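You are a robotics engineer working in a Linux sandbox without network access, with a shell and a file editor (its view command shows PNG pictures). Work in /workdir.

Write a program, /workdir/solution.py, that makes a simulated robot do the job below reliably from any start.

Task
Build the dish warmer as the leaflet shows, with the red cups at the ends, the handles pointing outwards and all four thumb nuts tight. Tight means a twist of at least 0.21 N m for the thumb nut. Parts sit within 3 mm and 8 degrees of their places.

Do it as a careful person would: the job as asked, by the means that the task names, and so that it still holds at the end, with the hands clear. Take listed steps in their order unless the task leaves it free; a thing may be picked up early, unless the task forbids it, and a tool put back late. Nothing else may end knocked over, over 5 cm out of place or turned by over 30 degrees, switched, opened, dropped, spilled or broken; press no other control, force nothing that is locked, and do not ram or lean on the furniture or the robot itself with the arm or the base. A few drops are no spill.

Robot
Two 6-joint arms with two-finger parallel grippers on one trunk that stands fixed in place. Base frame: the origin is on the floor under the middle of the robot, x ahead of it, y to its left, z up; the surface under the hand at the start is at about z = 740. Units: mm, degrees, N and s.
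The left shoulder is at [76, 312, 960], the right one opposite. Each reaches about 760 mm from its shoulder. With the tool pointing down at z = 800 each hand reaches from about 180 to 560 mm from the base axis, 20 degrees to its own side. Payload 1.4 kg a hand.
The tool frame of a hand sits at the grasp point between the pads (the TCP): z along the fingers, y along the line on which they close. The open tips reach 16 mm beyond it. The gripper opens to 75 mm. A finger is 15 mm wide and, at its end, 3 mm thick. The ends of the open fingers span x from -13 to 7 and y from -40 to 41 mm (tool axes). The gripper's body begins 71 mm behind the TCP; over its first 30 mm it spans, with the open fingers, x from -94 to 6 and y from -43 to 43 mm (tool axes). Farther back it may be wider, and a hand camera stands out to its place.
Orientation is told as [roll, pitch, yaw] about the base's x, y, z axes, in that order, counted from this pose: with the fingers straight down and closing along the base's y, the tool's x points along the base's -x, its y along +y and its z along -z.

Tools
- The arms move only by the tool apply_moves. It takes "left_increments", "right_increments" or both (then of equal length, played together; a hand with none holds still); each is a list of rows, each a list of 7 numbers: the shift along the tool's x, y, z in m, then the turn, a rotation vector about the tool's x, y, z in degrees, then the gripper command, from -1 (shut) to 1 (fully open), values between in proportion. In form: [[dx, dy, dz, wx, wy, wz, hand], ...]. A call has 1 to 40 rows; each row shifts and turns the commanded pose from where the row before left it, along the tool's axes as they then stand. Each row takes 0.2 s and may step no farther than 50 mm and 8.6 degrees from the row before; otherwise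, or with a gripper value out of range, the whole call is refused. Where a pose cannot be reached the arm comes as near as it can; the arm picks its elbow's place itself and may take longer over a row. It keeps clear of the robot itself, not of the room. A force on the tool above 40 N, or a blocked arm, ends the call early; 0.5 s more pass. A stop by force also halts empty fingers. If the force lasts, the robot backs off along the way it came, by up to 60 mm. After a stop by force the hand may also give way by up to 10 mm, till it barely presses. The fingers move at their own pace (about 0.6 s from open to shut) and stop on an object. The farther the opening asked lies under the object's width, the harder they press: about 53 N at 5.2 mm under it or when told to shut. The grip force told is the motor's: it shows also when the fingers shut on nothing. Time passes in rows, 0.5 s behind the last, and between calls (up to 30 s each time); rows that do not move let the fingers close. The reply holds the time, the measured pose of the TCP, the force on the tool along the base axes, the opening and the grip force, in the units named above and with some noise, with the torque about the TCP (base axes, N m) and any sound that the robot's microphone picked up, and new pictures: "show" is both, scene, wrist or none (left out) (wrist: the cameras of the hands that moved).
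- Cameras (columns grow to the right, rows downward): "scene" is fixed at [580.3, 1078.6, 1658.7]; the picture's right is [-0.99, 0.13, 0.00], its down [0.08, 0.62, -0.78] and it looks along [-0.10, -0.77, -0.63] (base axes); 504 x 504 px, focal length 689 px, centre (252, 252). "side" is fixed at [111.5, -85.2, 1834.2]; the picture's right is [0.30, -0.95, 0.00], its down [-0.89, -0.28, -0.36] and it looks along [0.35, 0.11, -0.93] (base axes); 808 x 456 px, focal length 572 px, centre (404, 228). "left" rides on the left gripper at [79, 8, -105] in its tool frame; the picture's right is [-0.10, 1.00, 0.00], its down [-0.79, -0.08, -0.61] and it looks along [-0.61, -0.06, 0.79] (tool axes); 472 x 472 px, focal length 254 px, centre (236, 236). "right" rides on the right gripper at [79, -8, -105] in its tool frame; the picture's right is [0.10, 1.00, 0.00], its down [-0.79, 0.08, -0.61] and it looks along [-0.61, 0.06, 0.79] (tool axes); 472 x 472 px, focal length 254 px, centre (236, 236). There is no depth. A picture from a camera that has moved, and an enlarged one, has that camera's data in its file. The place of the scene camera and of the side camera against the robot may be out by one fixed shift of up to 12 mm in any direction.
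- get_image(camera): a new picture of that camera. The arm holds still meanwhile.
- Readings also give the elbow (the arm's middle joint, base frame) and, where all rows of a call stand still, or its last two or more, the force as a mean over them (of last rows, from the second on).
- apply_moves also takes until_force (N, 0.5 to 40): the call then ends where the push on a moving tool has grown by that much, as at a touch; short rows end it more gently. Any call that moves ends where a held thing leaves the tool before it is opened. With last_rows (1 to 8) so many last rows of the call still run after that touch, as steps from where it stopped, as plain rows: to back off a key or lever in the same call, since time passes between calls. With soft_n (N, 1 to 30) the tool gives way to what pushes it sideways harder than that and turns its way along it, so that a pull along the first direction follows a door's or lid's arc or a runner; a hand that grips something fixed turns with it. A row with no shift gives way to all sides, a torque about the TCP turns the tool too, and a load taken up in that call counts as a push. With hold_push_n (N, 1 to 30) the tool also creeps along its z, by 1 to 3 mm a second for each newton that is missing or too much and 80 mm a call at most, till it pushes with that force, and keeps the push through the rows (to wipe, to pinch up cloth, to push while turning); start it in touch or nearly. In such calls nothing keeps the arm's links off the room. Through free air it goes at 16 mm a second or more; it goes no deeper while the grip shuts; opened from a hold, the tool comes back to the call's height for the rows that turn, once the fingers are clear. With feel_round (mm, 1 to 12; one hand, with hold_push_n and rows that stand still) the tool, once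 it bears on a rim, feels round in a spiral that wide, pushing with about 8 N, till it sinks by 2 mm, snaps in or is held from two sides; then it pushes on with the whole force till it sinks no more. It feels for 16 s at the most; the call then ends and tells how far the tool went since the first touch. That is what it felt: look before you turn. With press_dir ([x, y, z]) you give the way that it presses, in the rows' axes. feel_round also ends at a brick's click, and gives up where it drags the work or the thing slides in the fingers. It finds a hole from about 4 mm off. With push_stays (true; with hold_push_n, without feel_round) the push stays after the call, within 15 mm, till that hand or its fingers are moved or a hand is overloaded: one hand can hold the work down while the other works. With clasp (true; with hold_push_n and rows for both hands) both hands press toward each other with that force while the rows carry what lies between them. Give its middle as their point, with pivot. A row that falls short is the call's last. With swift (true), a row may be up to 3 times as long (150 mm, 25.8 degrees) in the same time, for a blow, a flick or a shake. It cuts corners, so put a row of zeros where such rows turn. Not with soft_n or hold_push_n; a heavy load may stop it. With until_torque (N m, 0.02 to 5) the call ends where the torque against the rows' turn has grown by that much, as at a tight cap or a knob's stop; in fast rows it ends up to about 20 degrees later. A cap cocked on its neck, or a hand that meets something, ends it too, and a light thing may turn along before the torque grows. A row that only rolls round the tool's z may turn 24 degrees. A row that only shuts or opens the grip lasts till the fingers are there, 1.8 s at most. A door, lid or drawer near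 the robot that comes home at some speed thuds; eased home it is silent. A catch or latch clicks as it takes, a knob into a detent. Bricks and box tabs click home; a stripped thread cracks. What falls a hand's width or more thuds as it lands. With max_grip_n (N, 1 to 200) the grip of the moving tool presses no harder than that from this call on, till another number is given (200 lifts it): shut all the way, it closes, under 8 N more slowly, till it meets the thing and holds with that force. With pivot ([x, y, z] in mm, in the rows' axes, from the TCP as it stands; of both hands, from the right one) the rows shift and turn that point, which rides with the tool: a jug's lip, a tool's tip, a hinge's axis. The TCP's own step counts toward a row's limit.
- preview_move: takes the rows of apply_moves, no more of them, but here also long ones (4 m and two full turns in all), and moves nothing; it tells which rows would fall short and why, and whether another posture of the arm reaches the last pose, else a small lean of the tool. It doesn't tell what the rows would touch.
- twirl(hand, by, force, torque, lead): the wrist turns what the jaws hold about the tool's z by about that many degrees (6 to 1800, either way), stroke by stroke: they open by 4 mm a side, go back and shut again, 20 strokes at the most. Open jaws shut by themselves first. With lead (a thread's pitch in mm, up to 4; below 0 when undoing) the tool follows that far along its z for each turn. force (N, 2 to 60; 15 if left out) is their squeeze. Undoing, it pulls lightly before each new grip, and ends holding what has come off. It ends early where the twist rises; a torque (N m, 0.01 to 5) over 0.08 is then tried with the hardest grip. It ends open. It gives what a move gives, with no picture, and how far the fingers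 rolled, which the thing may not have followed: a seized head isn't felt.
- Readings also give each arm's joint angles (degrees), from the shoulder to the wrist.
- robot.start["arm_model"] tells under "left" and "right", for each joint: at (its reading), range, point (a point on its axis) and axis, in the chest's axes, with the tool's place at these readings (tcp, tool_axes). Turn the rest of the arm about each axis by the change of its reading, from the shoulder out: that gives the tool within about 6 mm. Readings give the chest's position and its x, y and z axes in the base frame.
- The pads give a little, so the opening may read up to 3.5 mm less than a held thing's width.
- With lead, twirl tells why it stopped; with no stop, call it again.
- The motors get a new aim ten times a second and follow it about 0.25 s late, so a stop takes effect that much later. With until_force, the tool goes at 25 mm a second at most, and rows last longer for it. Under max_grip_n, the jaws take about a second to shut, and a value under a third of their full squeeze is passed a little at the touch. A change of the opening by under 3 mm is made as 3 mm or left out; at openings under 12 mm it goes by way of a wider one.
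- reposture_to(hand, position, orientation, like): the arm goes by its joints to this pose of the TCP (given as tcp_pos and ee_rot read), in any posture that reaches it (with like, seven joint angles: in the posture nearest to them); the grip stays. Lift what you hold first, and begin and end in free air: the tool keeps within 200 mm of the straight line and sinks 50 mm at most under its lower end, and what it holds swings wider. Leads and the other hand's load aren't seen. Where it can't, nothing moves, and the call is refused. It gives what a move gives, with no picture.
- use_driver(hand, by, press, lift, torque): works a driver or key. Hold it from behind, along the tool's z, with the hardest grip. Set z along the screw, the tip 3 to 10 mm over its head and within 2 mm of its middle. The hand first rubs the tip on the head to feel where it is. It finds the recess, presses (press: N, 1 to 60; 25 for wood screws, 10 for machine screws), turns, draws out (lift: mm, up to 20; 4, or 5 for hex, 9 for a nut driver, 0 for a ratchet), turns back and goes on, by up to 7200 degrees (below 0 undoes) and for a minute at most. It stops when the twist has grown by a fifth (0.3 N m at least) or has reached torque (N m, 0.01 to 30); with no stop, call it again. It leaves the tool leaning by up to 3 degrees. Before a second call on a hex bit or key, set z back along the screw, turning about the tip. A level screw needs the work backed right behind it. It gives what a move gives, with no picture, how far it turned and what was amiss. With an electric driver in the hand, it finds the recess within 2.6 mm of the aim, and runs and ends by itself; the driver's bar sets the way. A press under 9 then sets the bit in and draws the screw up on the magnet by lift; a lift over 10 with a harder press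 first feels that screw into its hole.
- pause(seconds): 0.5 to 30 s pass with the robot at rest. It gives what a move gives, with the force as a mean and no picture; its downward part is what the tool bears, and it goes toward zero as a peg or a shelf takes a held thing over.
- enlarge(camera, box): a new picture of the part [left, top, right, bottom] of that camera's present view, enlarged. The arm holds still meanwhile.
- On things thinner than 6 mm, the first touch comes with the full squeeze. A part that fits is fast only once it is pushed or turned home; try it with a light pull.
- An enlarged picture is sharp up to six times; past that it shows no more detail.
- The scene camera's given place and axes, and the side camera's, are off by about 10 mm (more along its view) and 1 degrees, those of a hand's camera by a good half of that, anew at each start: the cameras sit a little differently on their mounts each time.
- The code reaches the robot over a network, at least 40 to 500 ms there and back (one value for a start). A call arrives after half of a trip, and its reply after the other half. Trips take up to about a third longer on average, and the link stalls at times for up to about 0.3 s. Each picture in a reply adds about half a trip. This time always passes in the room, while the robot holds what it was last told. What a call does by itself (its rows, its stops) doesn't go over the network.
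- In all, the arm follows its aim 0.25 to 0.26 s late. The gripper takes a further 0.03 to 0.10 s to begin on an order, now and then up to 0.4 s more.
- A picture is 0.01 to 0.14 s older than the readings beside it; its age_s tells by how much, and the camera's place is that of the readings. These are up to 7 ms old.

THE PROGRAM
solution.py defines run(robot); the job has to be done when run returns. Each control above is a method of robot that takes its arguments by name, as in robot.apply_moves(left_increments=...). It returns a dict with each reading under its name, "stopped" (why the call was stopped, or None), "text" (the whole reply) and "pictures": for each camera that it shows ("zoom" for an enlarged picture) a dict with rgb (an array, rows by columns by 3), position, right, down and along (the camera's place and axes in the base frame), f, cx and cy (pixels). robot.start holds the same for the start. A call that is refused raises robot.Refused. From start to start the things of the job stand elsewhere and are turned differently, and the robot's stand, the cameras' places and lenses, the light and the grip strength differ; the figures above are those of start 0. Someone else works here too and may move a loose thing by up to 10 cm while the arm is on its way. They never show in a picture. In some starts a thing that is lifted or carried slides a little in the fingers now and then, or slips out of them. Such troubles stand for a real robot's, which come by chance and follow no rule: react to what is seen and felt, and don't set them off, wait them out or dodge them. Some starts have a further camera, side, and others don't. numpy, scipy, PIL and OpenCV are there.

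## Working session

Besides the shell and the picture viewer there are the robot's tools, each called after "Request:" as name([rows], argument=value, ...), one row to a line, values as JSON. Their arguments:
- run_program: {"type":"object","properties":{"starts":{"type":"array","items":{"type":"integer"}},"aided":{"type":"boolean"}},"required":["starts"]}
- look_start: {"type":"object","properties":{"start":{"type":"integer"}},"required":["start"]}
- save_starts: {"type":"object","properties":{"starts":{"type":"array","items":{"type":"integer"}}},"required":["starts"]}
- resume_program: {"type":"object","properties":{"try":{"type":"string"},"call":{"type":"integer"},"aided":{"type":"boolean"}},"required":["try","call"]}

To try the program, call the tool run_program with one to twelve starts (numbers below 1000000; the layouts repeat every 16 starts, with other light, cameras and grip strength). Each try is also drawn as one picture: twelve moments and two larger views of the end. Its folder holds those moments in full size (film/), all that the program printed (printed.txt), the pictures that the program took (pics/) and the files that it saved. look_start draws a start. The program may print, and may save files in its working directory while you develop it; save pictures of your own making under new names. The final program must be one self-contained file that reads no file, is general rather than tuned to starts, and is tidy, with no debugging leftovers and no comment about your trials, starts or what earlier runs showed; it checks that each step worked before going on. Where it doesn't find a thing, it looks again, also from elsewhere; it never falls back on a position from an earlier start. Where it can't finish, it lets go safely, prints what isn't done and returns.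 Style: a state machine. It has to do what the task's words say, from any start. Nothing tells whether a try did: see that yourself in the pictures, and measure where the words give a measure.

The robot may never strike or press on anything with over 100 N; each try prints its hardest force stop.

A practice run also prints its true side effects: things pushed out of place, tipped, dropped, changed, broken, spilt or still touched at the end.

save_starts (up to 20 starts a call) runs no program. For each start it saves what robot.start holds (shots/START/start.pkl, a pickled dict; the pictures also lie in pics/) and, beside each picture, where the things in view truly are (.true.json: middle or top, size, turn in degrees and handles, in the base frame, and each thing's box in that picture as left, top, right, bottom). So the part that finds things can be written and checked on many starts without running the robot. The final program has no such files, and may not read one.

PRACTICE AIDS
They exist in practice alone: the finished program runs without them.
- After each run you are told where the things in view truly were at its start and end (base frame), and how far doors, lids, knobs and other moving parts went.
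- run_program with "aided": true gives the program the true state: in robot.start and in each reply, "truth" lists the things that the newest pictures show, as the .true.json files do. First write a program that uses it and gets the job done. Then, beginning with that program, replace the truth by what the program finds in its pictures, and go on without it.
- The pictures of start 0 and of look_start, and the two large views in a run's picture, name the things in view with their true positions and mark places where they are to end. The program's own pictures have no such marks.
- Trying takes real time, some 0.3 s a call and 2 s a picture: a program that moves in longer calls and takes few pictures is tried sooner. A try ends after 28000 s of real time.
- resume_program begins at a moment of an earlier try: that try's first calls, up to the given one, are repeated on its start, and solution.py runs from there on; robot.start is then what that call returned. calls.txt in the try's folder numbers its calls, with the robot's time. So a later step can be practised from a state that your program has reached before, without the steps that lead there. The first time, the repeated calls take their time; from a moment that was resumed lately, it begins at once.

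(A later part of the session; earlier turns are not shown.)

```bash
cd /workdir; cat dev/src/70_job.py
```

```text
# ---------------------------------------------------------------- the job

class State(Enum):
    CALIBRATE = auto()
    SURVEY = auto()
    SEARCH = auto()
    CHOOSE = auto()
    SHIFT = auto()
    PICK = auto()
    LIFT_GRID = auto()
    SET_DOWN = auto()
    FIT = auto()
    TIGHTEN = auto()
    CHECK = auto()
    RECOVER = auto()
    GIVE_UP = auto()
    DONE = auto()


# Poses of the left hand as x, y, height, yaw and forward tilt; the right hand mirrors them.
PARK = (260, 430, 250, 10, 0)
LOOKOUTS = [(340, 170, 290, -40, 12), (300, 120, 280, -75, 0), (380, 280, 280, 0, 15)]
SURVEYS = [(400, 240, 270, 8, 24), (390, 440, 250, -12, 16), (300, 330, 270, 0, -3),
           (440, 150, 230, 35, 20), (440, 500, 220, -40, 20), (290, 130, 260, -25, 0),
           (270, 450, 250, 15, -10), (480, 330, 200, 0, 20)]
TILES = ((0, 0, 256, 256), (216, 0, 472, 256))

LEVELS = (0.0, PLATE, 35.0, 80.0)    # heights at which a thing may have come to rest
SURE = 0.63                          # the merit from which a find is believed

ROUGH = spread(5, 3, 3, 3)         # between what was seen from afar and what is seen close by
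MOVED = spread(25, 5, 8, 25)
CREEP = spread(0.4, 0.4, 0.15, 0.15)
SLIP = spread(0.15, 0.15, 0.5, 0.5)
SLID = spread(4, 4, 8, 8)


def over(arm, x, y, height, yaw, tilt):
    return pose([x, y * arm.side, TABLE + height], rot(yaw * arm.side * Z) @ rot(-tilt * Y) @ DOWN)


def levelled(thing):
    """The pose of a thing with a slight lean, which only the errors of sight give it, taken out."""
    axis = thing.frame[:3, 2]
    for wanted in (Z, -Z, unit(axis * [1, 1, 0])):
        if angle(axis, wanted) < (6 if thing.kind.round else 2.5):
            return pose(thing.frame[:3, 3], rot(swing(axis, wanted)) @ thing.frame[:3, :3])
    return thing.frame


class Job:
    def __init__(self, robot):
        self.rig = Rig(robot)
        self.arms = list(self.rig.arms.values())
        self.base, self.loose = None, []
        self.todo, self.filled = seats(), []
        self.bases = {}    # the base as each hand's camera sees it from where it is
        self.plan = None
        self.lost = None   # a thing that has to be looked for, where it was last known to be
        self.setbacks = 0

    # ---- what stands where

    def seated(self, base=None):
        return [Thing(seat.kind, (base or self.base).frame @ seat.frame) for seat in self.filled]

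    def solids(self, without=None):
        things = [thing for thing in [self.base, *self.loose] if thing and thing is not without]
        riders = self.seated() if without is not self.base else []
        return np.concatenate([solids_of(things + riders), WALLS])

    def screens(self, without=None):
        return solids_of(thing for thing in [self.base, *self.seated(), *self.loose]
                         if thing is not without and thing.kind not in BOARDS)

    def over_base(self, thing):
        return (abs(place(inv(self.base.frame), thing.frame[:3, 3])[:2]) < (180, 80)).all()

    def settle(self, thing):
        """Sets a thing that was seen a little over or under its support down on it."""
        thing.frame = levelled(thing)
        boards = solids_of(other for other in self.loose if other.kind in BOARDS and other is not thing)
        flat = min(angle(thing.frame[:3, 2], Z) % 90, -angle(thing.frame[:3, 2], Z) % 90) < 0.1
        middle = np.r_[thing.skin.mean(0)[:2], TABLE + 4][None]
        floor = TABLE + (8 if flat and clearance(middle, 0, boards, 1, -np.inf)[0] < 0 else 0)
        height = thing.skin[:, 2].min() - floor
        if abs(height) < 9:
            thing.frame = shifted(thing.frame, -height * Z)

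    # ---- going places

    def go(self, arm, joints):
        self.rig.follow({arm: free_path(arm, joints, self.solids())})

    def park(self, arm):
        joints = arm.joints_for(over(arm, *PARK))
        if abs(joints - arm.joints).max() > 8:
            self.go(arm, joints)

    def travel(self, arm, tool):
        for other in self.arms:
            if other is not arm:
                self.park(other)
        self.go(arm, arm.joints_for(tool))

    # ---- calibration

    def calibrate(self):
        calibration = Calibration(self.arms)
        for arm in self.arms:
            self.rig.anchor(arm)
            self.go(arm, arm.joints_for(over(arm, *PARK)))
            for opening in (49, 30):
                self.rig.jaws({arm: opening})
                view = self.rig.look(arm, box=(116, 170, 356, 410))
                view.camera, view.screens = arm.given_mount, NOTHING
                fitted = best_fit(view, finger_outline(arm.opening), np.eye(4), spread(7, 7, 0.6, 0.6), searches=4)
                log('fingers', fitted.support, fitted.frame[:3, 3])  #dev
                if fitted.support > 0.6:
                    calibration.add_fingers(arm, fitted)
            arm.jaws = 0
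        calibration.solve()
        for arm in self.arms:
            self.find_base(arm, calibration)
            postures = viewpoints(arm, self.base.frame[:3, 3], (260, 400), (45, 85), 170)
            for joints in varied(postures, 7, [arm.joints]):
                self.go(arm, joints)
                self.sight_base(arm, self.rig.look(arm, self.base.skin, 10), calibration)
            if len(calibration.sightings[arm]) < 5:
                raise Setback("the base could not be made out")
        log('base', self.base.frame[:3, 3], heading(self.base.frame), 'rms', float(np.sqrt(np.mean(calibration.residuals(np.concatenate([arm.errors for arm in self.arms] + calibration.places)) ** 2))), *[arm.errors for arm in self.arms])  #dev
        return State.SURVEY

    def find_base(self, arm, calibration):
        for lookout in LOOKOUTS:
            self.travel(arm, over(arm, *lookout))
            view = self.rig.look(arm)
            guesses = scan(view, BASE)[:4]
            guesses += [guess @ pose((0, 24, 0)) @ spin(180) for guess in guesses[:2]]
            fits = [best_fit(view, BASE.shape, guess, spread(10, 12, 3, 3)) for guess in guesses]
            fitted = max(fits, key=lambda fitted: fitted.merit, default=None)
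            log('find base', [(round(f.support, 2), round(f.seen, 2)) for f in fits], fitted and shot(view, BASE, fitted.frame))  #dev
            if fitted and fitted.support > 0.6 and fitted.seen > 0.5:
                if not calibration.places:
                    calibration.add_place(fitted.frame)
                calibration.add_sighting(arm, view, fitted)
                self.base = Thing(BASE, calibration.solve(), SLACK)
                return
        raise Setback("the base was not found")

    def sight_base(self, arm, view, calibration):
        for size in (1, 2, 3):
            doubt = about(view.eye, self.base.frame, spread(5, 5, 1.2, 1.2) * size ** 2)
            fitted = best_fit(view, BASE.shape, self.base.frame, doubt, searches=3)
            log('  sight', size, 'sup %.2f seen %.2f' % (fitted.support, fitted.seen), gap(self.base.frame, fitted.frame))  #dev
            if fitted.support > 0.62:
                calibration.add_sighting(arm, view, fitted)
                self.base.frame = calibration.solve()
                return

    # ---- finding the parts

    def missing(self, kind):
        """How many things of a kind are neither seated nor surely known to lie somewhere."""
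        return kind.count - sum(seat.kind is kind for seat in self.filled) - sum(
            thing.kind is kind and thing.merit > SURE for thing in self.loose)

    def survey(self):
        views = []
        for round_, lookouts in enumerate((SURVEYS[:3], SURVEYS[3:6], SURVEYS[6:])):
            for arm in self.arms[::1 if round_ % 2 else -1]:
                arm.jaws = 0
                for lookout in lookouts:
                    self.travel(arm, over(arm, *lookout))
                    views += [self.rig.look(arm, box=box) for box in TILES]
                    shot(views[-2], tag='survey'); shot(views[-1], tag='survey')  #dev
            kinds = [kind for kind in PARTS + BOARDS if self.missing(kind)]
            self.loose = [thing for thing in self.loose if thing.kind not in kinds or thing.merit > SURE]
            found = identify(views, kinds, [self.base, *self.seated(), *self.loose])
            self.loose += found
            for thing in sorted(found, key=lambda thing: thing.kind not in BOARDS):
                self.settle(thing)
                log('  found', thing.kind.name, thing.merit, thing.frame[:3, 3].round(), 'tilt %.0f head %.0f' % (angle(thing.frame[:3, 2], Z), heading(thing.frame)))  #dev
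            if not any(self.missing(kind) for kind in PARTS):
                break
        return State.CHOOSE

    def search(self):
        """Looks for a lost thing round the place where it was last known to be."""
        lost, self.lost = self.lost, None
        spot, views = np.r_[lost.frame[:2, 3], TABLE + 15], []
        arm = self.arms[0 if spot[1] > 0 else 1]
        arm.jaws = 0
        size = np.ptp(lost.kind.shape.skin) / 2
        postures = viewpoints(arm, spot, (240 + size / 2, 400), (42, 85), 150)
        for joints in varied(postures, 4, [arm.joints]):
            self.travel(arm, arm.tool_at(joints))
            views.append(self.rig.look(arm, spot[None], 120 + size))
            shot(views[-1], tag='search')  #dev
            known = self.loose if lost is self.base else [self.base, *self.seated(), *self.loose]
            found = identify(views, [lost.kind], known, LEVELS if self.over_base(lost) else LEVELS[:1])
            log('  searched', lost.kind.name, [(round(t.merit, 2), t.frame[:3, 3].round(), round(angle(t.frame[:3, 2], Z))) for t in found])  #dev
            if len(views) > 1 and found and found[0].merit > SURE:
                self.settle(found[0])
                if lost is self.base:
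                    self.base = found[0]
                else:
                    self.loose.append(found[0])
                return State.CHOOSE
        return State.SURVEY

    # ---- what to do next

    def choose(self):
        if not self.todo:
            return State.DONE
        if len(self.filled) >= DEV.get('stop', 99): return State.DONE  #dev
        if self.lost:
            return State.SEARCH
        x, y = self.base.frame[:2, 3]
        if not (310 < x < 390 and abs(y) < 60 and abs(abs(heading(self.base.frame)) - 90) < 15):
            return State.SHIFT
        seat = self.todo[0]
        things = [thing for thing in self.loose if thing.kind is seat.kind]
        if not things:
            self.lost = Thing(seat.kind, self.base.frame @ seat.frame)
            raise Setback(f"no {seat.kind.name} is in sight")
        for thing in things:
            if seat.holds(thing, self.base):
                self.loose.remove(thing)
                return self.next_seat()
        if seat.kind is GRID:
            return State.LIFT_GRID
        things = [thing for thing in things if self.over_base(thing)] or things
        self.plan = plan_part(self.arms, things, seat, self.base, self.solids)
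        log('  plan', seat.kind.name, self.plan.arm.hand, self.plan.risk, 'direct' if self.plan.rest is None else 'relay', self.plan.thing.frame[:3, 3].round(), 'lean %.0f/%.0f' % (angle(self.plan.pick[:3, 2], -Z), angle(self.plan.put[:3, 2], -Z)), 'put', self.plan.put[:3, 3].round())  #dev
        if not np.isfinite(self.plan.risk):
            self.lose(self.plan.thing)
            raise Setback(f"the {seat.kind.name} cannot be reached")
        return State.PICK

    def next_seat(self):
        self.filled.append(self.todo.pop(0))
        self.setbacks = 0
        for arm in self.arms:
            arm.mishaps = []
        return State.CHOOSE

    def lose(self, thing):
        self.lost = thing
        if thing in self.loose:
            self.loose.remove(thing)

    # ---- taking things

    def inspect(self, arm, thing, tool):
        """The thing as the hand's camera sees it, from where it waits to go down to the tool pose."""
        seen = replace(thing, doubt=ROUGH * (0.3 if thing.kind.weight else 1))
        view = self.rig.look(arm, thing.skin if thing.kind.round else tool[None, :3, 3],
                             30 if thing.kind.round else 130)
        found = seen.track(view, self.screens(thing), CREEP, MOVED)
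        seen.frame = levelled(seen)
        if not (found and close(tool, seen.frame @ inv(thing.frame) @ tool, 14, 12)):
            self.lose(thing)
            raise Setback(f"the {thing.kind.name} is not where it was")
        return seen

    def take(self, thing, tools, width):
        """Brings the open hands down round a thing and shuts them on it."""
        grasps = {arm: inv(thing.frame) @ tool for arm, tool in tools.items()}
        for arm, tool in tools.items():
            arm.jaws = min(width + SPARE, 75)
            if len(tools) == 1:
                self.travel(arm, backed_off(tool))
            else:
                self.go(arm, arm.joints_for(backed_off(tool)))
        seen = {arm: self.inspect(arm, thing, tool) for arm, tool in tools.items()}
        tools = {arm: seen[arm].frame @ grasps[arm] for arm in tools}
        self.rig.glide({arm: shifted(tool, np.outer([22, 10], Z)) for arm, tool in tools.items()})
        for allowed in (2.2, 3, 5):
            self.rig.glide({arm: [tool] for arm, tool in tools.items()}, 6, free=False)
            if all(close(arm.tool, tool, allowed, 5) for arm, tool in tools.items()):
                break
        else:
            raise Setback(f"the fingers do not get down round the {thing.kind.name}")
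        self.rig.jaws(dict.fromkeys(tools, 0))
        log('    gripped', [arm.opening for arm in tools], width)  #dev
        if any(not -5 < arm.opening - width < 3 for arm in tools):
            raise Setback(f"the fingers have missed the {thing.kind.name}")
        for arm in tools:
            arm.load = replace(seen[arm], doubt=spread(2, 1.5, *[3 if len(tools) == 1 else 1] * 2))
            arm.burden = thing.kind.weight / len(tools)
        if thing in self.loose:
            self.loose.remove(thing)

    def holders(self):
        return [arm for arm in self.arms if arm.load]

    def carry(self, route, pace=14.0, free=False):
        """Takes the held thing through these poses."""
        self.rig.glide({arm: route @ inv(arm.load.frame) @ arm.tool for arm in self.holders()}, pace, free)

    def let_go(self, rise):
        """Opens the hands that hold something and takes them up and away."""
        arms = self.holders()
        for arm in arms:
            arm.load, arm.burden = None, 0.0
        self.rig.jaws({arm: min(arm.opening + LOOSE + 2, 75) for arm in arms}, relax=True)
        self.rig.glide({arm: [shifted(arm.tool, 10 * Z), shifted(arm.tool, rise * Z)] for arm in arms})

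    def lift(self, arm):
        """Draws what the hand holds straight up, off any peg or rod that it may be on."""
        rise = 22.0
        rods = place(self.base.frame, RODS + np.clip(arm.load.frame[2, 3] - TABLE, 0, ROD_TOP) * Z)
        if clearance(rods, 0, arm.load.solids, 1, -np.inf).min() < 0:
            rise = max(rise, TABLE + ROD_TOP + 10 - arm.load.skin[:, 2].min())
        self.rig.glide({arm: [shifted(arm.tool, rise * Z), shifted(backed_off(arm.tool), (rise - 22) * Z)]})

    def see_load(self, arm, view=None):
        view = view or self.rig.look(arm, arm.load.skin, 12)
        if not arm.load.track(view, self.screens(), SLIP, SLID):
            raise Setback(f"the {arm.load.kind.name} cannot be made out in the hand")
        log('    in hand', *(lambda g: (g[:3, 3], g[:3, 2]))(inv(arm.tool) @ arm.load.frame))  #dev

    def pick(self):
        plan = self.plan
        self.take(plan.thing, {plan.arm: plan.pick}, plan.width)
        self.lift(plan.arm)
        self.see_load(plan.arm)
        return State.FIT if plan.rest is None else State.SET_DOWN

    def set_down(self):
        arm, thing = self.plan.arm, self.plan.arm.load
        self.travel(arm, shifted(self.plan.put, 25 * Z))
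        seen = thing.track(self.rig.look(arm, thing.skin, 15), self.screens(), SLIP, SLID)
        self.carry(shifted(thing.kind.nearest(self.plan.rest, thing.frame), np.outer([8, -3], Z)), 5)
        self.let_go(45)
        self.settle(thing)
        self.loose.append(thing)
        if not seen:
            self.lose(thing)
        return State.CHOOSE

    # ---- moving the base and the grid with both hands

    def haul(self, thing, goals):
        risk, grasps, route = plan_shift(self.arms, thing, goals, self.solids(thing))
        if not np.isfinite(risk):
            raise Setback(f"the {thing.kind.name} cannot be moved")
        log('  haul', risk, route[-1][:3, 3], heading(route[-1]), 'height', route[0][2, 3] - thing.frame[2, 3])  #dev
        self.take(thing, {arm: thing.frame @ grasp for arm, grasp in grasps.items()}, thing.kind.sites[0].width)
        motions = route @ inv(thing.frame)
        starts = {arm: arm.tool for arm in self.arms}
        for part in (motions[:1], motions[:1], motions[1:-1], shifted(motions[-1:], -3 * Z)):
            self.rig.glide({arm: part @ starts[arm] for arm in self.arms}, 8, free=False)
            log('    weight', *[(arm.command - arm.joints, arm.sag(arm.joints)) for arm in self.arms])  #dev
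        thing.frame = route[-1]
        if thing is not self.base:
            self.loose.append(thing)
        self.let_go(60)
        for arm in self.arms:
            self.rig.anchor(arm)
        arm = self.arms[0]
        seen = replace(thing, doubt=ROUGH)
        if seen.track(self.rig.look(arm), self.screens(thing), CREEP, MOVED):
            thing.frame = seen.frame
            self.settle(thing)

    def shift(self):
        self.haul(self.base, [(shifted(spin(turn), [x, y, TABLE]), abs(x - 350) / 400 + abs(y) / 300)
                              for turn in (-90, 90) for x in range(330, 371, 10) for y in range(-40, 41, 10)])
        return State.CHOOSE

    def lift_grid(self):
        seat, grid = self.todo[0], next(thing for thing in self.loose if thing.kind is GRID)
        goal = GRID.nearest(self.base.frame @ seat.frame, grid.frame)
        hover = shifted(goal, (seat.entry + 25) * Z)
        route = between(shifted(grid.frame, 30 * Z), hover, 6)
        route[1:, 2, 3] = np.minimum(route[0, 2, 3] + 45 * np.arange(1, 6), hover[2, 3])
        risk, grasps = plan_pair(self.arms, grid, np.concatenate([route, goal[None]]), self.solids(grid))
        log('  grid risk', risk)  #dev
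        if risk > 2 * TOO_RISKY:
            self.haul(grid, [(shifted(spin(90), [x, y, TABLE + 6]), abs(x - 520) / 400 + abs(y) / 300)
                             for x in range(470, 581, 10) for y in range(-60, 61, 10)])
            return State.CHOOSE
        self.take(grid, {arm: grid.frame @ grasp for arm, grasp in grasps.items()}, GRID.sites[0].width)
        motions = route @ inv(grid.frame)
        self.rig.glide({arm: motions @ arm.tool for arm in self.arms}, 20, free=False)
        return State.FIT

    # ---- fitting a part into its seat

    def see_base(self, arm, view, drift):
        base = self.bases[arm]
        others = [thing for thing in self.loose if thing.kind not in BOARDS]
        screens = solids_of(self.seated(base) + others + ([arm.load] if arm.load else []))
        if not base.track(view, screens, drift, spread(10, 3, 1, 4)):
            self.lost = self.base
            raise Setback("the base is not where it was")

    def aim(self, arm, height, trim=ORIGIN):
        """The tool's pose that holds the part this high over its seat."""
        seat = self.todo[0]
        goal = self.bases[arm].frame @ shifted(seat.frame, height * Z + trim)
        return seat.kind.nearest(goal, arm.load.frame) @ inv(arm.load.frame) @ arm.tool

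    def offset(self, arm):
        """From its seat to the underside of the part where the hand holds it, in the base's axes."""
        middle = arm.tool if arm.load.kind is GRID else arm.load.frame
        point = np.r_[middle[:2, 3], arm.load.skin[:, 2].min()]
        return (point - place(self.aim(arm, 0) @ inv(arm.tool), point)) @ self.bases[arm].frame[:3, :3]

    def lowest(self, arm):
        """How close over its seat the hand can take the part without touching anything itself."""
        base, heights = self.bases[arm], np.arange(self.todo[0].entry + 4, -1, -1)
        room = hand_clearance(shifted(self.aim(arm, 0), np.outer(heights, Z)), arm.opening,
                              solids_of([base] + self.seated(base)), 1)
        return heights[np.minimum.accumulate(room) > -0.5].min(initial=heights[0] + 1)

    def measure(self, arm, margin=None):
        """Finds both the held part and the base in one picture."""
        spot = np.array([arm.tool[:3, 3], arm.tool[:3, 3] - 25 * Z])
        view = self.rig.look(arm, spot, margin or (42 if arm.load.kind.round else 75))
        self.see_load(arm, view)
        self.see_base(arm, view, CREEP)
        log('    offset', self.offset(arm), 'tilt', float(angle(arm.load.frame[:3, 2], self.bases[arm].frame[:3, 2])))  #dev

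    def lower(self, heights, trims, pace, free):
        self.rig.glide({arm: [self.aim(arm, height, trim) for height in heights]
                        for arm, trim in trims.items()}, pace, free)

    def enter(self, trims, lowest):
        """Sets the part onto what takes it, again and again till it goes in."""
        seat = self.todo[0]
        inside = max(seat.entry - seat.bite, (seat.entry + lowest) / 2)
        for _ in range(9):
            self.lower([seat.entry + 4, seat.entry + 1, seat.entry - 9], trims, 3, False)
            for arm in trims:
                self.measure(arm)
            stuck = [arm for arm in trims if self.offset(arm)[2] > inside]
            if not stuck:
                return
            for arm in stuck:
                # The touch tells the part's true height, and so its distance from the camera.
                offset = self.offset(arm)
                sight = unit(arm.tool[:3, :3] @ (12 * Z - arm.mount[:3, 3])) @ self.bases[arm].frame[:3, :3]
                offset += 0.7 * sight * np.clip((seat.entry - offset[2]) / min(sight[2], -0.4), -6, 6)
                trims[arm] = np.clip(trims[arm] - 0.7 * offset * [1, 1, 0], -5, 5)
                log('    stuck', offset, 'trim', trims[arm])  #dev
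        raise Setback(f"the {seat.kind.name} does not go into its seat")

    def fit_part(self):
        seat, arms = self.todo[0], self.holders()
        if len(arms) == 1:
            self.travel(arms[0], shifted(self.plan.put, (seat.entry - seat.drop + 25) * Z))
        for arm in arms:
            self.bases[arm] = replace(self.base, doubt=spread(3, 2, 0.6, 0.8))
            self.measure(arm, 200)
        lowest = max(seat.drop, *(self.lowest(arm) for arm in arms))
        log('    lowest', lowest)  #dev
        if lowest > max(seat.entry / 2, min(seat.entry + 2, 10), seat.drop):
            raise Setback(f"the {seat.kind.name} lies badly in the hand")
        trims = dict.fromkeys(arms, ORIGIN)
        for height in (7, 5, 5):
            self.lower([seat.entry + height], trims, 8, True)
            for arm in arms:
                self.measure(arm)
            if max(np.linalg.norm(self.offset(arm)[:2]) for arm in arms) < 2.5:
                break
        self.enter(trims, lowest)
        if seat.kind is NUT:
            return State.TIGHTEN
        if seat.entry - 9 > lowest:
            self.lower([lowest], trims, 9, False)
            log('    down', *[self.offset(arm) for arm in arms])  #dev
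        self.plan = replace(self.plan, arm=arms[0])
        self.let_go(max(seat.entry, 20) + 20)
        return State.CHECK

    def tighten(self):
        return State.GIVE_UP

    def check(self):
        seat, arm = self.todo[0], self.plan.arm
        base = self.bases[arm]
        part = Thing(seat.kind, base.frame @ seat.frame, spread(2, 3, 4, 1))
        view = self.rig.look(arm, part.skin, 35)
        self.loose.append(part)
        self.see_base(arm, view, CREEP * 4)
        self.base.frame = levelled(base)
        self.settle(self.base)
        part.frame = base.frame @ seat.frame
        found = part.track(view, solids_of([base] + self.seated(base)), CREEP, SLID)
        part.move(self.base.frame @ inv(base.frame))
        log('  checked', seat.kind.name, found, gap(seat.kind.nearest(self.base.frame @ seat.frame, part.frame), part.frame))  #dev
        if found and seat.holds(part, self.base):
            self.loose.remove(part)
            return self.next_seat()
        self.lose(part)
        raise Setback(f"the {seat.kind.name} does not sit right")

    # ---- when something goes wrong

    def recover(self):
        return State.GIVE_UP

    def give_up(self):
        return State.DONE


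def run(robot):
    job, state = Job(robot), State.CALIBRATE  #final
    job, state = resumed(robot)  #dev
    steps = {
        State.CALIBRATE: job.calibrate, State.SURVEY: job.survey, State.SEARCH: job.search,
        State.CHOOSE: job.choose,
        State.SHIFT: job.shift, State.PICK: job.pick, State.LIFT_GRID: job.lift_grid,
        State.SET_DOWN: job.set_down, State.FIT: job.fit_part, State.TIGHTEN: job.tighten,
        State.CHECK: job.check, State.RECOVER: job.recover, State.GIVE_UP: job.give_up,
    }
    while state is not State.DONE:
        checkpoint(job, state)  #dev
        try:
            state = steps[state]()
        except (Setback, robot.Refused) as setback:
            log('SETBACK', setback)  #dev
            state = State.RECOVER
        except Exception:  #dev
            import traceback; log('CRASH', traceback.format_exc()); return  #dev
```

```bash
cd /workdir; cat dev/src/40_arm.py dev/src/50_move.py
```

```text
# ---------------------------------------------------------------- the arms

STIFFNESS = np.array([1.4, 1.4, 1.4, 0.7, 0.2, 0.2])    # of the joints, in N m a degree


class Setback(Exception):
    """A step has not gone as it was meant to."""


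class Chain:
    """An arm's kinematics as its motors read them: yaw, three pitches, wrist yaw and roll."""

    def __init__(self, model, chest):
        real = [0, 1, 3, 4, 5, 6]
        self.zero, self.limits = np.array(model["at"])[real], np.array(model["range"])[real]
        self.axes = unit(np.array(model["axis"])[real])
        self.points = np.array(model["point"])[real] + chest
        axes = Rotation.from_matrix(np.array(model["tool_axes"]).T).as_matrix()
        self.tool = pose(np.add(model["tcp"], chest), axes)
        self.wrist = self.points[4] + self.axes[4] * (self.axes[4] @ (self.points[5] - self.points[4]))

    def forward(self, joints):
        out = np.eye(4)
        for k, (axis, point) in enumerate(zip(self.axes, self.points)):
            turn = rot(np.multiply.outer(joints[..., k] - self.zero[k], axis))
            out = out @ pose(point - turn @ point, turn)
        return out @ self.tool

    def inverse(self, tool):
        """Joint angles with the elbow up; not a number where the pose is out of reach."""
        def about(axis, a, b):
            flat = np.sum(a * b, -1) - np.sum(a * axis, -1) * np.sum(b * axis, -1)
            return np.degrees(np.arctan2(np.sum(np.cross(a, b) * axis, -1), flat))

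        def turned(axis, degrees):
            return rot(np.multiply.outer(degrees, axis))

        def flat(v):
            return v - np.multiply.outer(v @ pitch, pitch)

        yaw, pitch, _, _, swivel, roll = self.axes
        foot, shoulder, elbow, cuff = self.points[:4]
        moved = tool @ inv(self.tool)
        wrist = place(moved, self.wrist) - foot
        q1 = about(yaw, self.wrist - foot, wrist)
        back = turned(yaw, -q1)
        rotation, wrist = back @ moved[..., :3, :3], (back @ wrist[..., None])[..., 0] + foot
        side = np.cross(swivel, roll) @ pitch
        q5 = np.degrees(np.arcsin(np.clip(rotation @ roll @ pitch, -1, 1))
                        - np.arcsin(roll @ pitch)) * np.sign(side)
        total = about(pitch, turned(swivel, q5) @ roll, rotation @ roll)
        rest = turned(swivel, -q5) @ turned(pitch, -total) @ rotation
        q6 = about(roll, swivel, rest @ swivel)
        reach = flat(wrist - turned(pitch, total) @ (self.wrist - cuff) - shoulder)
        upper, lower = flat(elbow - shoulder), flat(cuff - elbow)
        cosine = (np.sum(reach ** 2, -1) - upper @ upper - lower @ lower) / (
            2 * np.linalg.norm(upper) * np.linalg.norm(lower))
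        bend = about(pitch, upper, lower)
        q3 = np.sign(bend) * np.degrees(np.arccos(np.clip(cosine, -1, 1))) - bend
        q2 = about(pitch, upper + turned(pitch, q3) @ lower, reach)
        joints = wrap(np.stack([q1, q2, q3, total - q2 - q3, q5, q6], -1) + self.zero)
        return np.where((abs(cosine) <= 1)[..., None], joints, np.nan)


def read_pose(reply, hand):
    turn = Rotation.from_euler("xyz", reply[hand + "_ee_rot"], degrees=True).as_matrix()
    return pose(reply[hand + "_tcp_pos"], turn @ DOWN)


def read_camera(picture):
    axes = np.array([picture[name] for name in ("right", "down", "along")]).T
    return pose(picture["position"], Rotation.from_matrix(axes).as_matrix())


class Friction:
    """Learns how far each joint's command has to lead the joint before it follows."""

    def __init__(self):
        self.state = np.array([[0, 0, -0.1, 0, 0, 0], [0.35, 1.05, 0.9, 0.85, 0.6, 0.75]]).T
        self.doubt = np.tile(np.eye(2) * 0.2 ** 2, (6, 1, 1))

    def lead(self, way):
        return self.state[:, 0] + way * self.state[:, 1]

    def learn(self, way, lead, moved):
        travel = np.linalg.norm(moved)
        self.doubt += np.eye(2) * (0.015 ** 2 + (0.0015 * travel) ** 2)
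        for k in np.flatnonzero(way):
            row = np.array([1, way[k]])
            seen = lead[k] + (0.15 * way[k] if moved[k] * way[k] < 0.05 else 0)
            gain = self.doubt[k] @ row / (row @ self.doubt[k] @ row + (0.17 + 0.01 * travel) ** 2)
            self.state[k] += gain * np.clip(seen - row @ self.state[k], -1, 1)
            self.doubt[k] -= np.outer(gain, row @ self.doubt[k])


class Arm:
    """One arm: where it is read to be, where it is told to be, and where it truly is."""

    def __init__(self, hand, start):
        self.hand, self.side = hand, 1 if hand == "left" else -1
        self.chain = Chain(start["arm_model"][hand], np.array(start["chest position"]))
        self.picture = start["pictures"][hand]
        self.given_mount = inv(read_pose(start, hand)) @ read_camera(self.picture)
        self.errors = np.zeros(18)    # joint offsets, then steps of the arm's stand and camera
        self.friction = Friction()
        self.load, self.burden = None, 0.0    # the thing in the hand, and the weight borne
        self.mishaps = []                     # poses of the tool at which something has failed
        self.read(start)
        self.command, self.jaws = self.joints, self.opening

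    def read(self, reply):
        joints = self.chain.inverse(read_pose(reply, self.hand))
        if self.load:
            self.load.move(self.tool_at(joints) @ inv(self.tool))
        self.joints = joints
        self.opening = reply[self.hand + "_grip_width"]

    def stand(self, errors):
        foot = pose(self.chain.points[0])
        return nudged(foot, errors[6:12]) @ inv(foot)

    def tool_at(self, joints, errors=None):
        errors = self.errors if errors is None else errors
        return self.stand(errors) @ self.chain.forward(joints + errors[:6])

    def camera_at(self, joints, errors):
        return self.tool_at(joints, errors) @ nudged(self.given_mount, errors[12:])

    @property
    def tool(self):
        return self.tool_at(self.joints)

    @property
    def mount(self):
        return nudged(self.given_mount, self.errors[12:])

    def joints_for(self, tool):
        return self.chain.inverse(inv(self.stand(self.errors)) @ tool) - self.errors[:6]

    def room(self, joints):
        """Degrees left to the nearest joint limit or to a straight elbow; negative if none."""
        low, high = self.chain.limits.T + [[3, 3, 12, 3, 12, 3], [-3, -3, -3, -3, -12, -3]]
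        return np.nan_to_num(np.minimum((joints - low) / [1, 1, 3, 1, 1, 1], high - joints).min(-1), nan=-90)

    def sag(self, joints):
        """How far the burden bends the joints at each of these postures."""
        rise = self.chain.forward(joints[..., None, :] + 0.01 * np.eye(6))[..., 2, 3]
        lever = (rise - self.chain.forward(joints)[..., None, 2, 3]) / (0.01 * RAD) / 1000
        return self.burden * lever / STIFFNESS

    def paced(self, path):
        """Postures along a finely given path, as far apart as one row may take them."""
        tools = self.chain.forward(path)
        steps = gap(tools[:-1], tools[1:])
        rows = np.maximum(np.linalg.norm(steps[:, :3], axis=1) / 42,
                          np.linalg.norm(steps[:, 3:], axis=1) / 7.5)
        reached = np.r_[0, rows.cumsum()]
        share = np.linspace(0, reached[-1], int(reached[-1]) + 2)[1:]
        return np.column_stack([np.interp(share, reached, joint) for joint in path.T])

    def commands(self, path):
        """The joint commands that take the arm along a path in spite of its friction."""
        path = np.vstack([self.joints, path])
        steps = np.diff(path, axis=0)
        ways = np.sign(steps) * (abs(steps) > 0.02) * (np.ptp(path, axis=0) > 0.08)
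        for k in range(1, len(ways)):
            ways[k] = np.where(ways[k] == 0, ways[k - 1], ways[k])
        self.way = ways[-1]
        return path + self.sag(path) + self.friction.lead(np.vstack([ways[0], ways]))

    def rows(self, track):
        """Joint commands as the rows of a move."""
        tools = self.chain.forward(track)
        steps = inv(tools[:-1]) @ tools[1:]
        grip = np.full(len(steps), np.clip(self.jaws / 37.5 - 1, -1, 1))
        return np.c_[steps[:, :3, 3] / 1000, rotvec(steps[:, :3, :3]), grip]


class Rig:
    """Sends the arms' moves to the robot and takes the pictures of the hand cameras."""

    def __init__(self, robot):
        self.robot = robot
        self.arms = {hand: Arm(hand, robot.start) for hand in HANDS}

    def call(self, name, **arguments):
        reply = getattr(self.robot, name)(**arguments)
        called(self, name, arguments, reply)  #dev
        for arm in self.arms.values():
            if arm.hand + "_tcp_pos" in reply:
                arm.read(reply)
        for arm in self.arms.values():
            if arm.load and arm.opening < 4:
                arm.command = arm.joints
                raise Setback(f"the {arm.load.kind.name} has slipped out of the hand")
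        return reply

    def anchor(self, arm):
        """Makes the robot's own command known again; the hand has to be in free air."""
        tool = arm.chain.forward(arm.joints)
        turn = Rotation.from_matrix(tool[:3, :3] @ DOWN).as_euler("xyz", degrees=True)
        arm.command = arm.joints
        self.call("reposture_to", hand=arm.hand, position=tool[:3, 3].tolist(),
                  orientation=turn.tolist())

    def play(self, commands, rest=0):
        """Runs the arms' joint commands together."""
        length = max(len(c) for c in commands.values())
        tracks = {arm: np.vstack([arm.command, c, np.tile(c[-1], (length - len(c) + rest, 1))])
                  for arm, c in commands.items()}
        if not all(np.isfinite(track).all() for track in tracks.values()):
            raise Setback("a pose is out of reach")
        while True:
            rows = {arm: arm.rows(track) for arm, track in tracks.items()}
            long = np.flatnonzero(np.any([
                (np.linalg.norm(r[:, :3], axis=1) > 0.049) | (np.linalg.norm(r[:, 3:6], axis=1) > 8.5)
                for r in rows.values()], 0))
            if not len(long):
                break
            tracks = {arm: np.insert(t, long + 1, (t[long] + t[long + 1]) / 2, 0)
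                      for arm, t in tracks.items()}
        for first in range(0, len(next(iter(rows.values()))), 40):
            reply = self.call("apply_moves", **{
                arm.hand + "_increments": r[first:first + 40].tolist() for arm, r in rows.items()})
            if reply["stopped"] or "out of reach" in reply["text"]:
                for arm in tracks:
                    arm.command = arm.joints + arm.sag(arm.joints)
                raise Setback(reply["stopped"] or "an arm has fallen short of its way")
        for arm, track in tracks.items():
            arm.command = track[-1]

    def follow(self, paths, free=True):
        """Takes the arms along paths of joint angles; free says that they touch nothing."""
        before = {arm: arm.joints for arm in paths}
        self.play({arm: arm.commands(path) for arm, path in paths.items()}, rest=2)
        for arm in paths:
            log('   ', arm.hand, len(paths[arm]), 'free' if free else 'touch', 'miss', gap(arm.tool_at(paths[arm][-1]), arm.tool), 'lead', arm.command - arm.joints, 'F', self.last[arm.hand + '_contact_force'], 'w', arm.opening)  #dev
            record(arm, before[arm], paths[arm], free)  #dev
            if free:
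                if not close(arm.tool, arm.tool_at(paths[arm][-1]), 18, 4):
                    raise Setback("an arm has not got where it was sent")
                if arm.joints[2] > 45:    # the robot aims a stretched arm less exactly
                    lead = arm.command - arm.joints - arm.sag(arm.joints)
                    arm.friction.learn(arm.way, lead, arm.joints - before[arm])

    def glide(self, goals, pace=14.0, free=True):
        """Takes the tools in step along straight lines, each through its list of poses."""
        paths, tools = {arm: [] for arm in goals}, {arm: arm.tool for arm in goals}
        for stage in zip(*goals.values()):
            steps = np.array([gap(tools[arm], goal) for arm, goal in zip(goals, stage)])
            count = int(max(np.linalg.norm(steps[:, :3], axis=1).max() / pace,
                            np.linalg.norm(steps[:, 3:], axis=1).max() / 5)) + 1
            for arm, step, goal in zip(goals, steps, stage):
                line = nudged(tools[arm], np.outer(np.arange(1, count + 1) / count, step))
                paths[arm] += list(arm.joints_for(line))
                tools[arm] = goal
        self.follow({arm: np.array(path) for arm, path in paths.items()}, free)

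    def jaws(self, openings, relax=False):
        """Opens or shuts the hands; relax takes off whatever the arms press with."""
        if relax:
            self.play({arm: arm.joints[None] + arm.friction.lead(0) for arm in openings})
        for arm, opening in openings.items():
            arm.jaws = opening
        self.play({arm: arm.command[None] for arm in openings}, rest=1)

    def look(self, arm, points=None, margin=0.0, box=None):
        """A view of the hand's camera, enlarged round the points or to a box if given."""
        camera = arm.tool @ arm.mount
        if points is not None:
            view = View(arm.picture, camera)
            pixels = view.project(points)
            depth = np.linalg.norm(points - view.eye, axis=1).min()
            half = np.clip(np.ptp(pixels, axis=0).max() / 2 + margin * view.f / depth, 75, 236)
            middle = np.clip((pixels.min(0) + pixels.max(0)) / 2, half, view.size - half)
            box = np.r_[middle - half, middle + half]
        if box is None:
            picture = self.call("get_image", camera=arm.hand)["pictures"][arm.hand]
        else:
            box = [int(round(edge)) for edge in box]
            picture = self.call("enlarge", camera=arm.hand, box=box)["pictures"]["zoom"]
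        return View(picture, camera, hand_screens(arm.opening) @ inv(arm.tool))


# ---------------------------------------------------------------- free paths and viewpoints

SKY = 75.0    # no loose part stands higher than this over the table

# What the arms keep clear of: the robot's own stand and shoulders, and the leaflet.
WALLS = np.array([hull(corners((-200, -440, 0), (180, 440, 860))),
                  hull(corners((-200, -400, 0), (125, 400, 1400))),
                  hull(corners((750, -330, 0), (900, 330, 1000)))])


def free_path(arm, goal, solids):
    """Postures from here to the goal, raised in the middle as far as it takes."""
    share = np.linspace(0, 1, 31)
    floor = hull(corners((-500, -1000, 0), (1200, 1000, TABLE + SKY - 25)))
    solids = np.concatenate([solids, floor[None]])
    best = None
    for lift in (0, 4, 9, 15, 22, 30, 40):
        bump = lift * np.sin(np.pi * share) ** 0.6
        path = arm.joints + np.outer(share, goal - arm.joints) + np.outer(bump, [0, -1, 0.4, 0, 0, 0])
        tools = arm.tool_at(path)
        room = hand_clearance(tools, max(arm.opening, arm.jaws), solids, 30)
        if arm.load:
            skin = place(tools @ inv(arm.tool), arm.load.skin)
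            room = np.minimum(room, clearance(skin, 0, solids, 30).min(-1))
        wanted = np.minimum(30, np.minimum(room[0] + 150 * share, room[-1] + 150 * (1 - share)))
        spare = (room - wanted).min()
        if best is None or spare > best[0]:
            best = spare, path
        if spare > -2:
            break
    return arm.paced(best[1])


def viewpoints(arm, target, distances, elevations, lowest):
    """Many postures from which the hand's camera has the target in the free part of its view."""
    count = 6000
    azimuth, rise = RANDOM.uniform(0, 360, count), RANDOM.uniform(*elevations, count)
    camera = spin(azimuth) @ spin(-90 - rise, X) @ spin(RANDOM.uniform(-180, 180, count))
    camera = shifted(camera, target)
    camera = camera @ pose(np.outer(-RANDOM.uniform(*distances, count), Z)) @ spin(-22, X)
    tools = camera @ inv(arm.mount)
    joints = arm.joints_for(tools)
    tcp = tools[:, :3, 3]
    good = (arm.room(joints) > 3) & (tools[:, 2, 2] < -0.6) & (tcp[:, 2] > TABLE + lowest)
    good &= tcp[:, 1] * arm.side > -120
    return joints[good][hand_clearance(tools[good], 0, WALLS, 20) > 15]


def varied(postures, count, known):
    """Some of the postures that differ most from one another and from the known ones."""
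    chosen = list(known)
    for _ in range(min(count, len(postures))):
        apart = np.linalg.norm((postures[:, None] - chosen) * [1, 1, 1, 1, 1, 0.5], axis=2).min(1)
        chosen.append(postures[apart.argmax()])
    return sorted(chosen[len(known):], key=lambda joints: joints[5])
```

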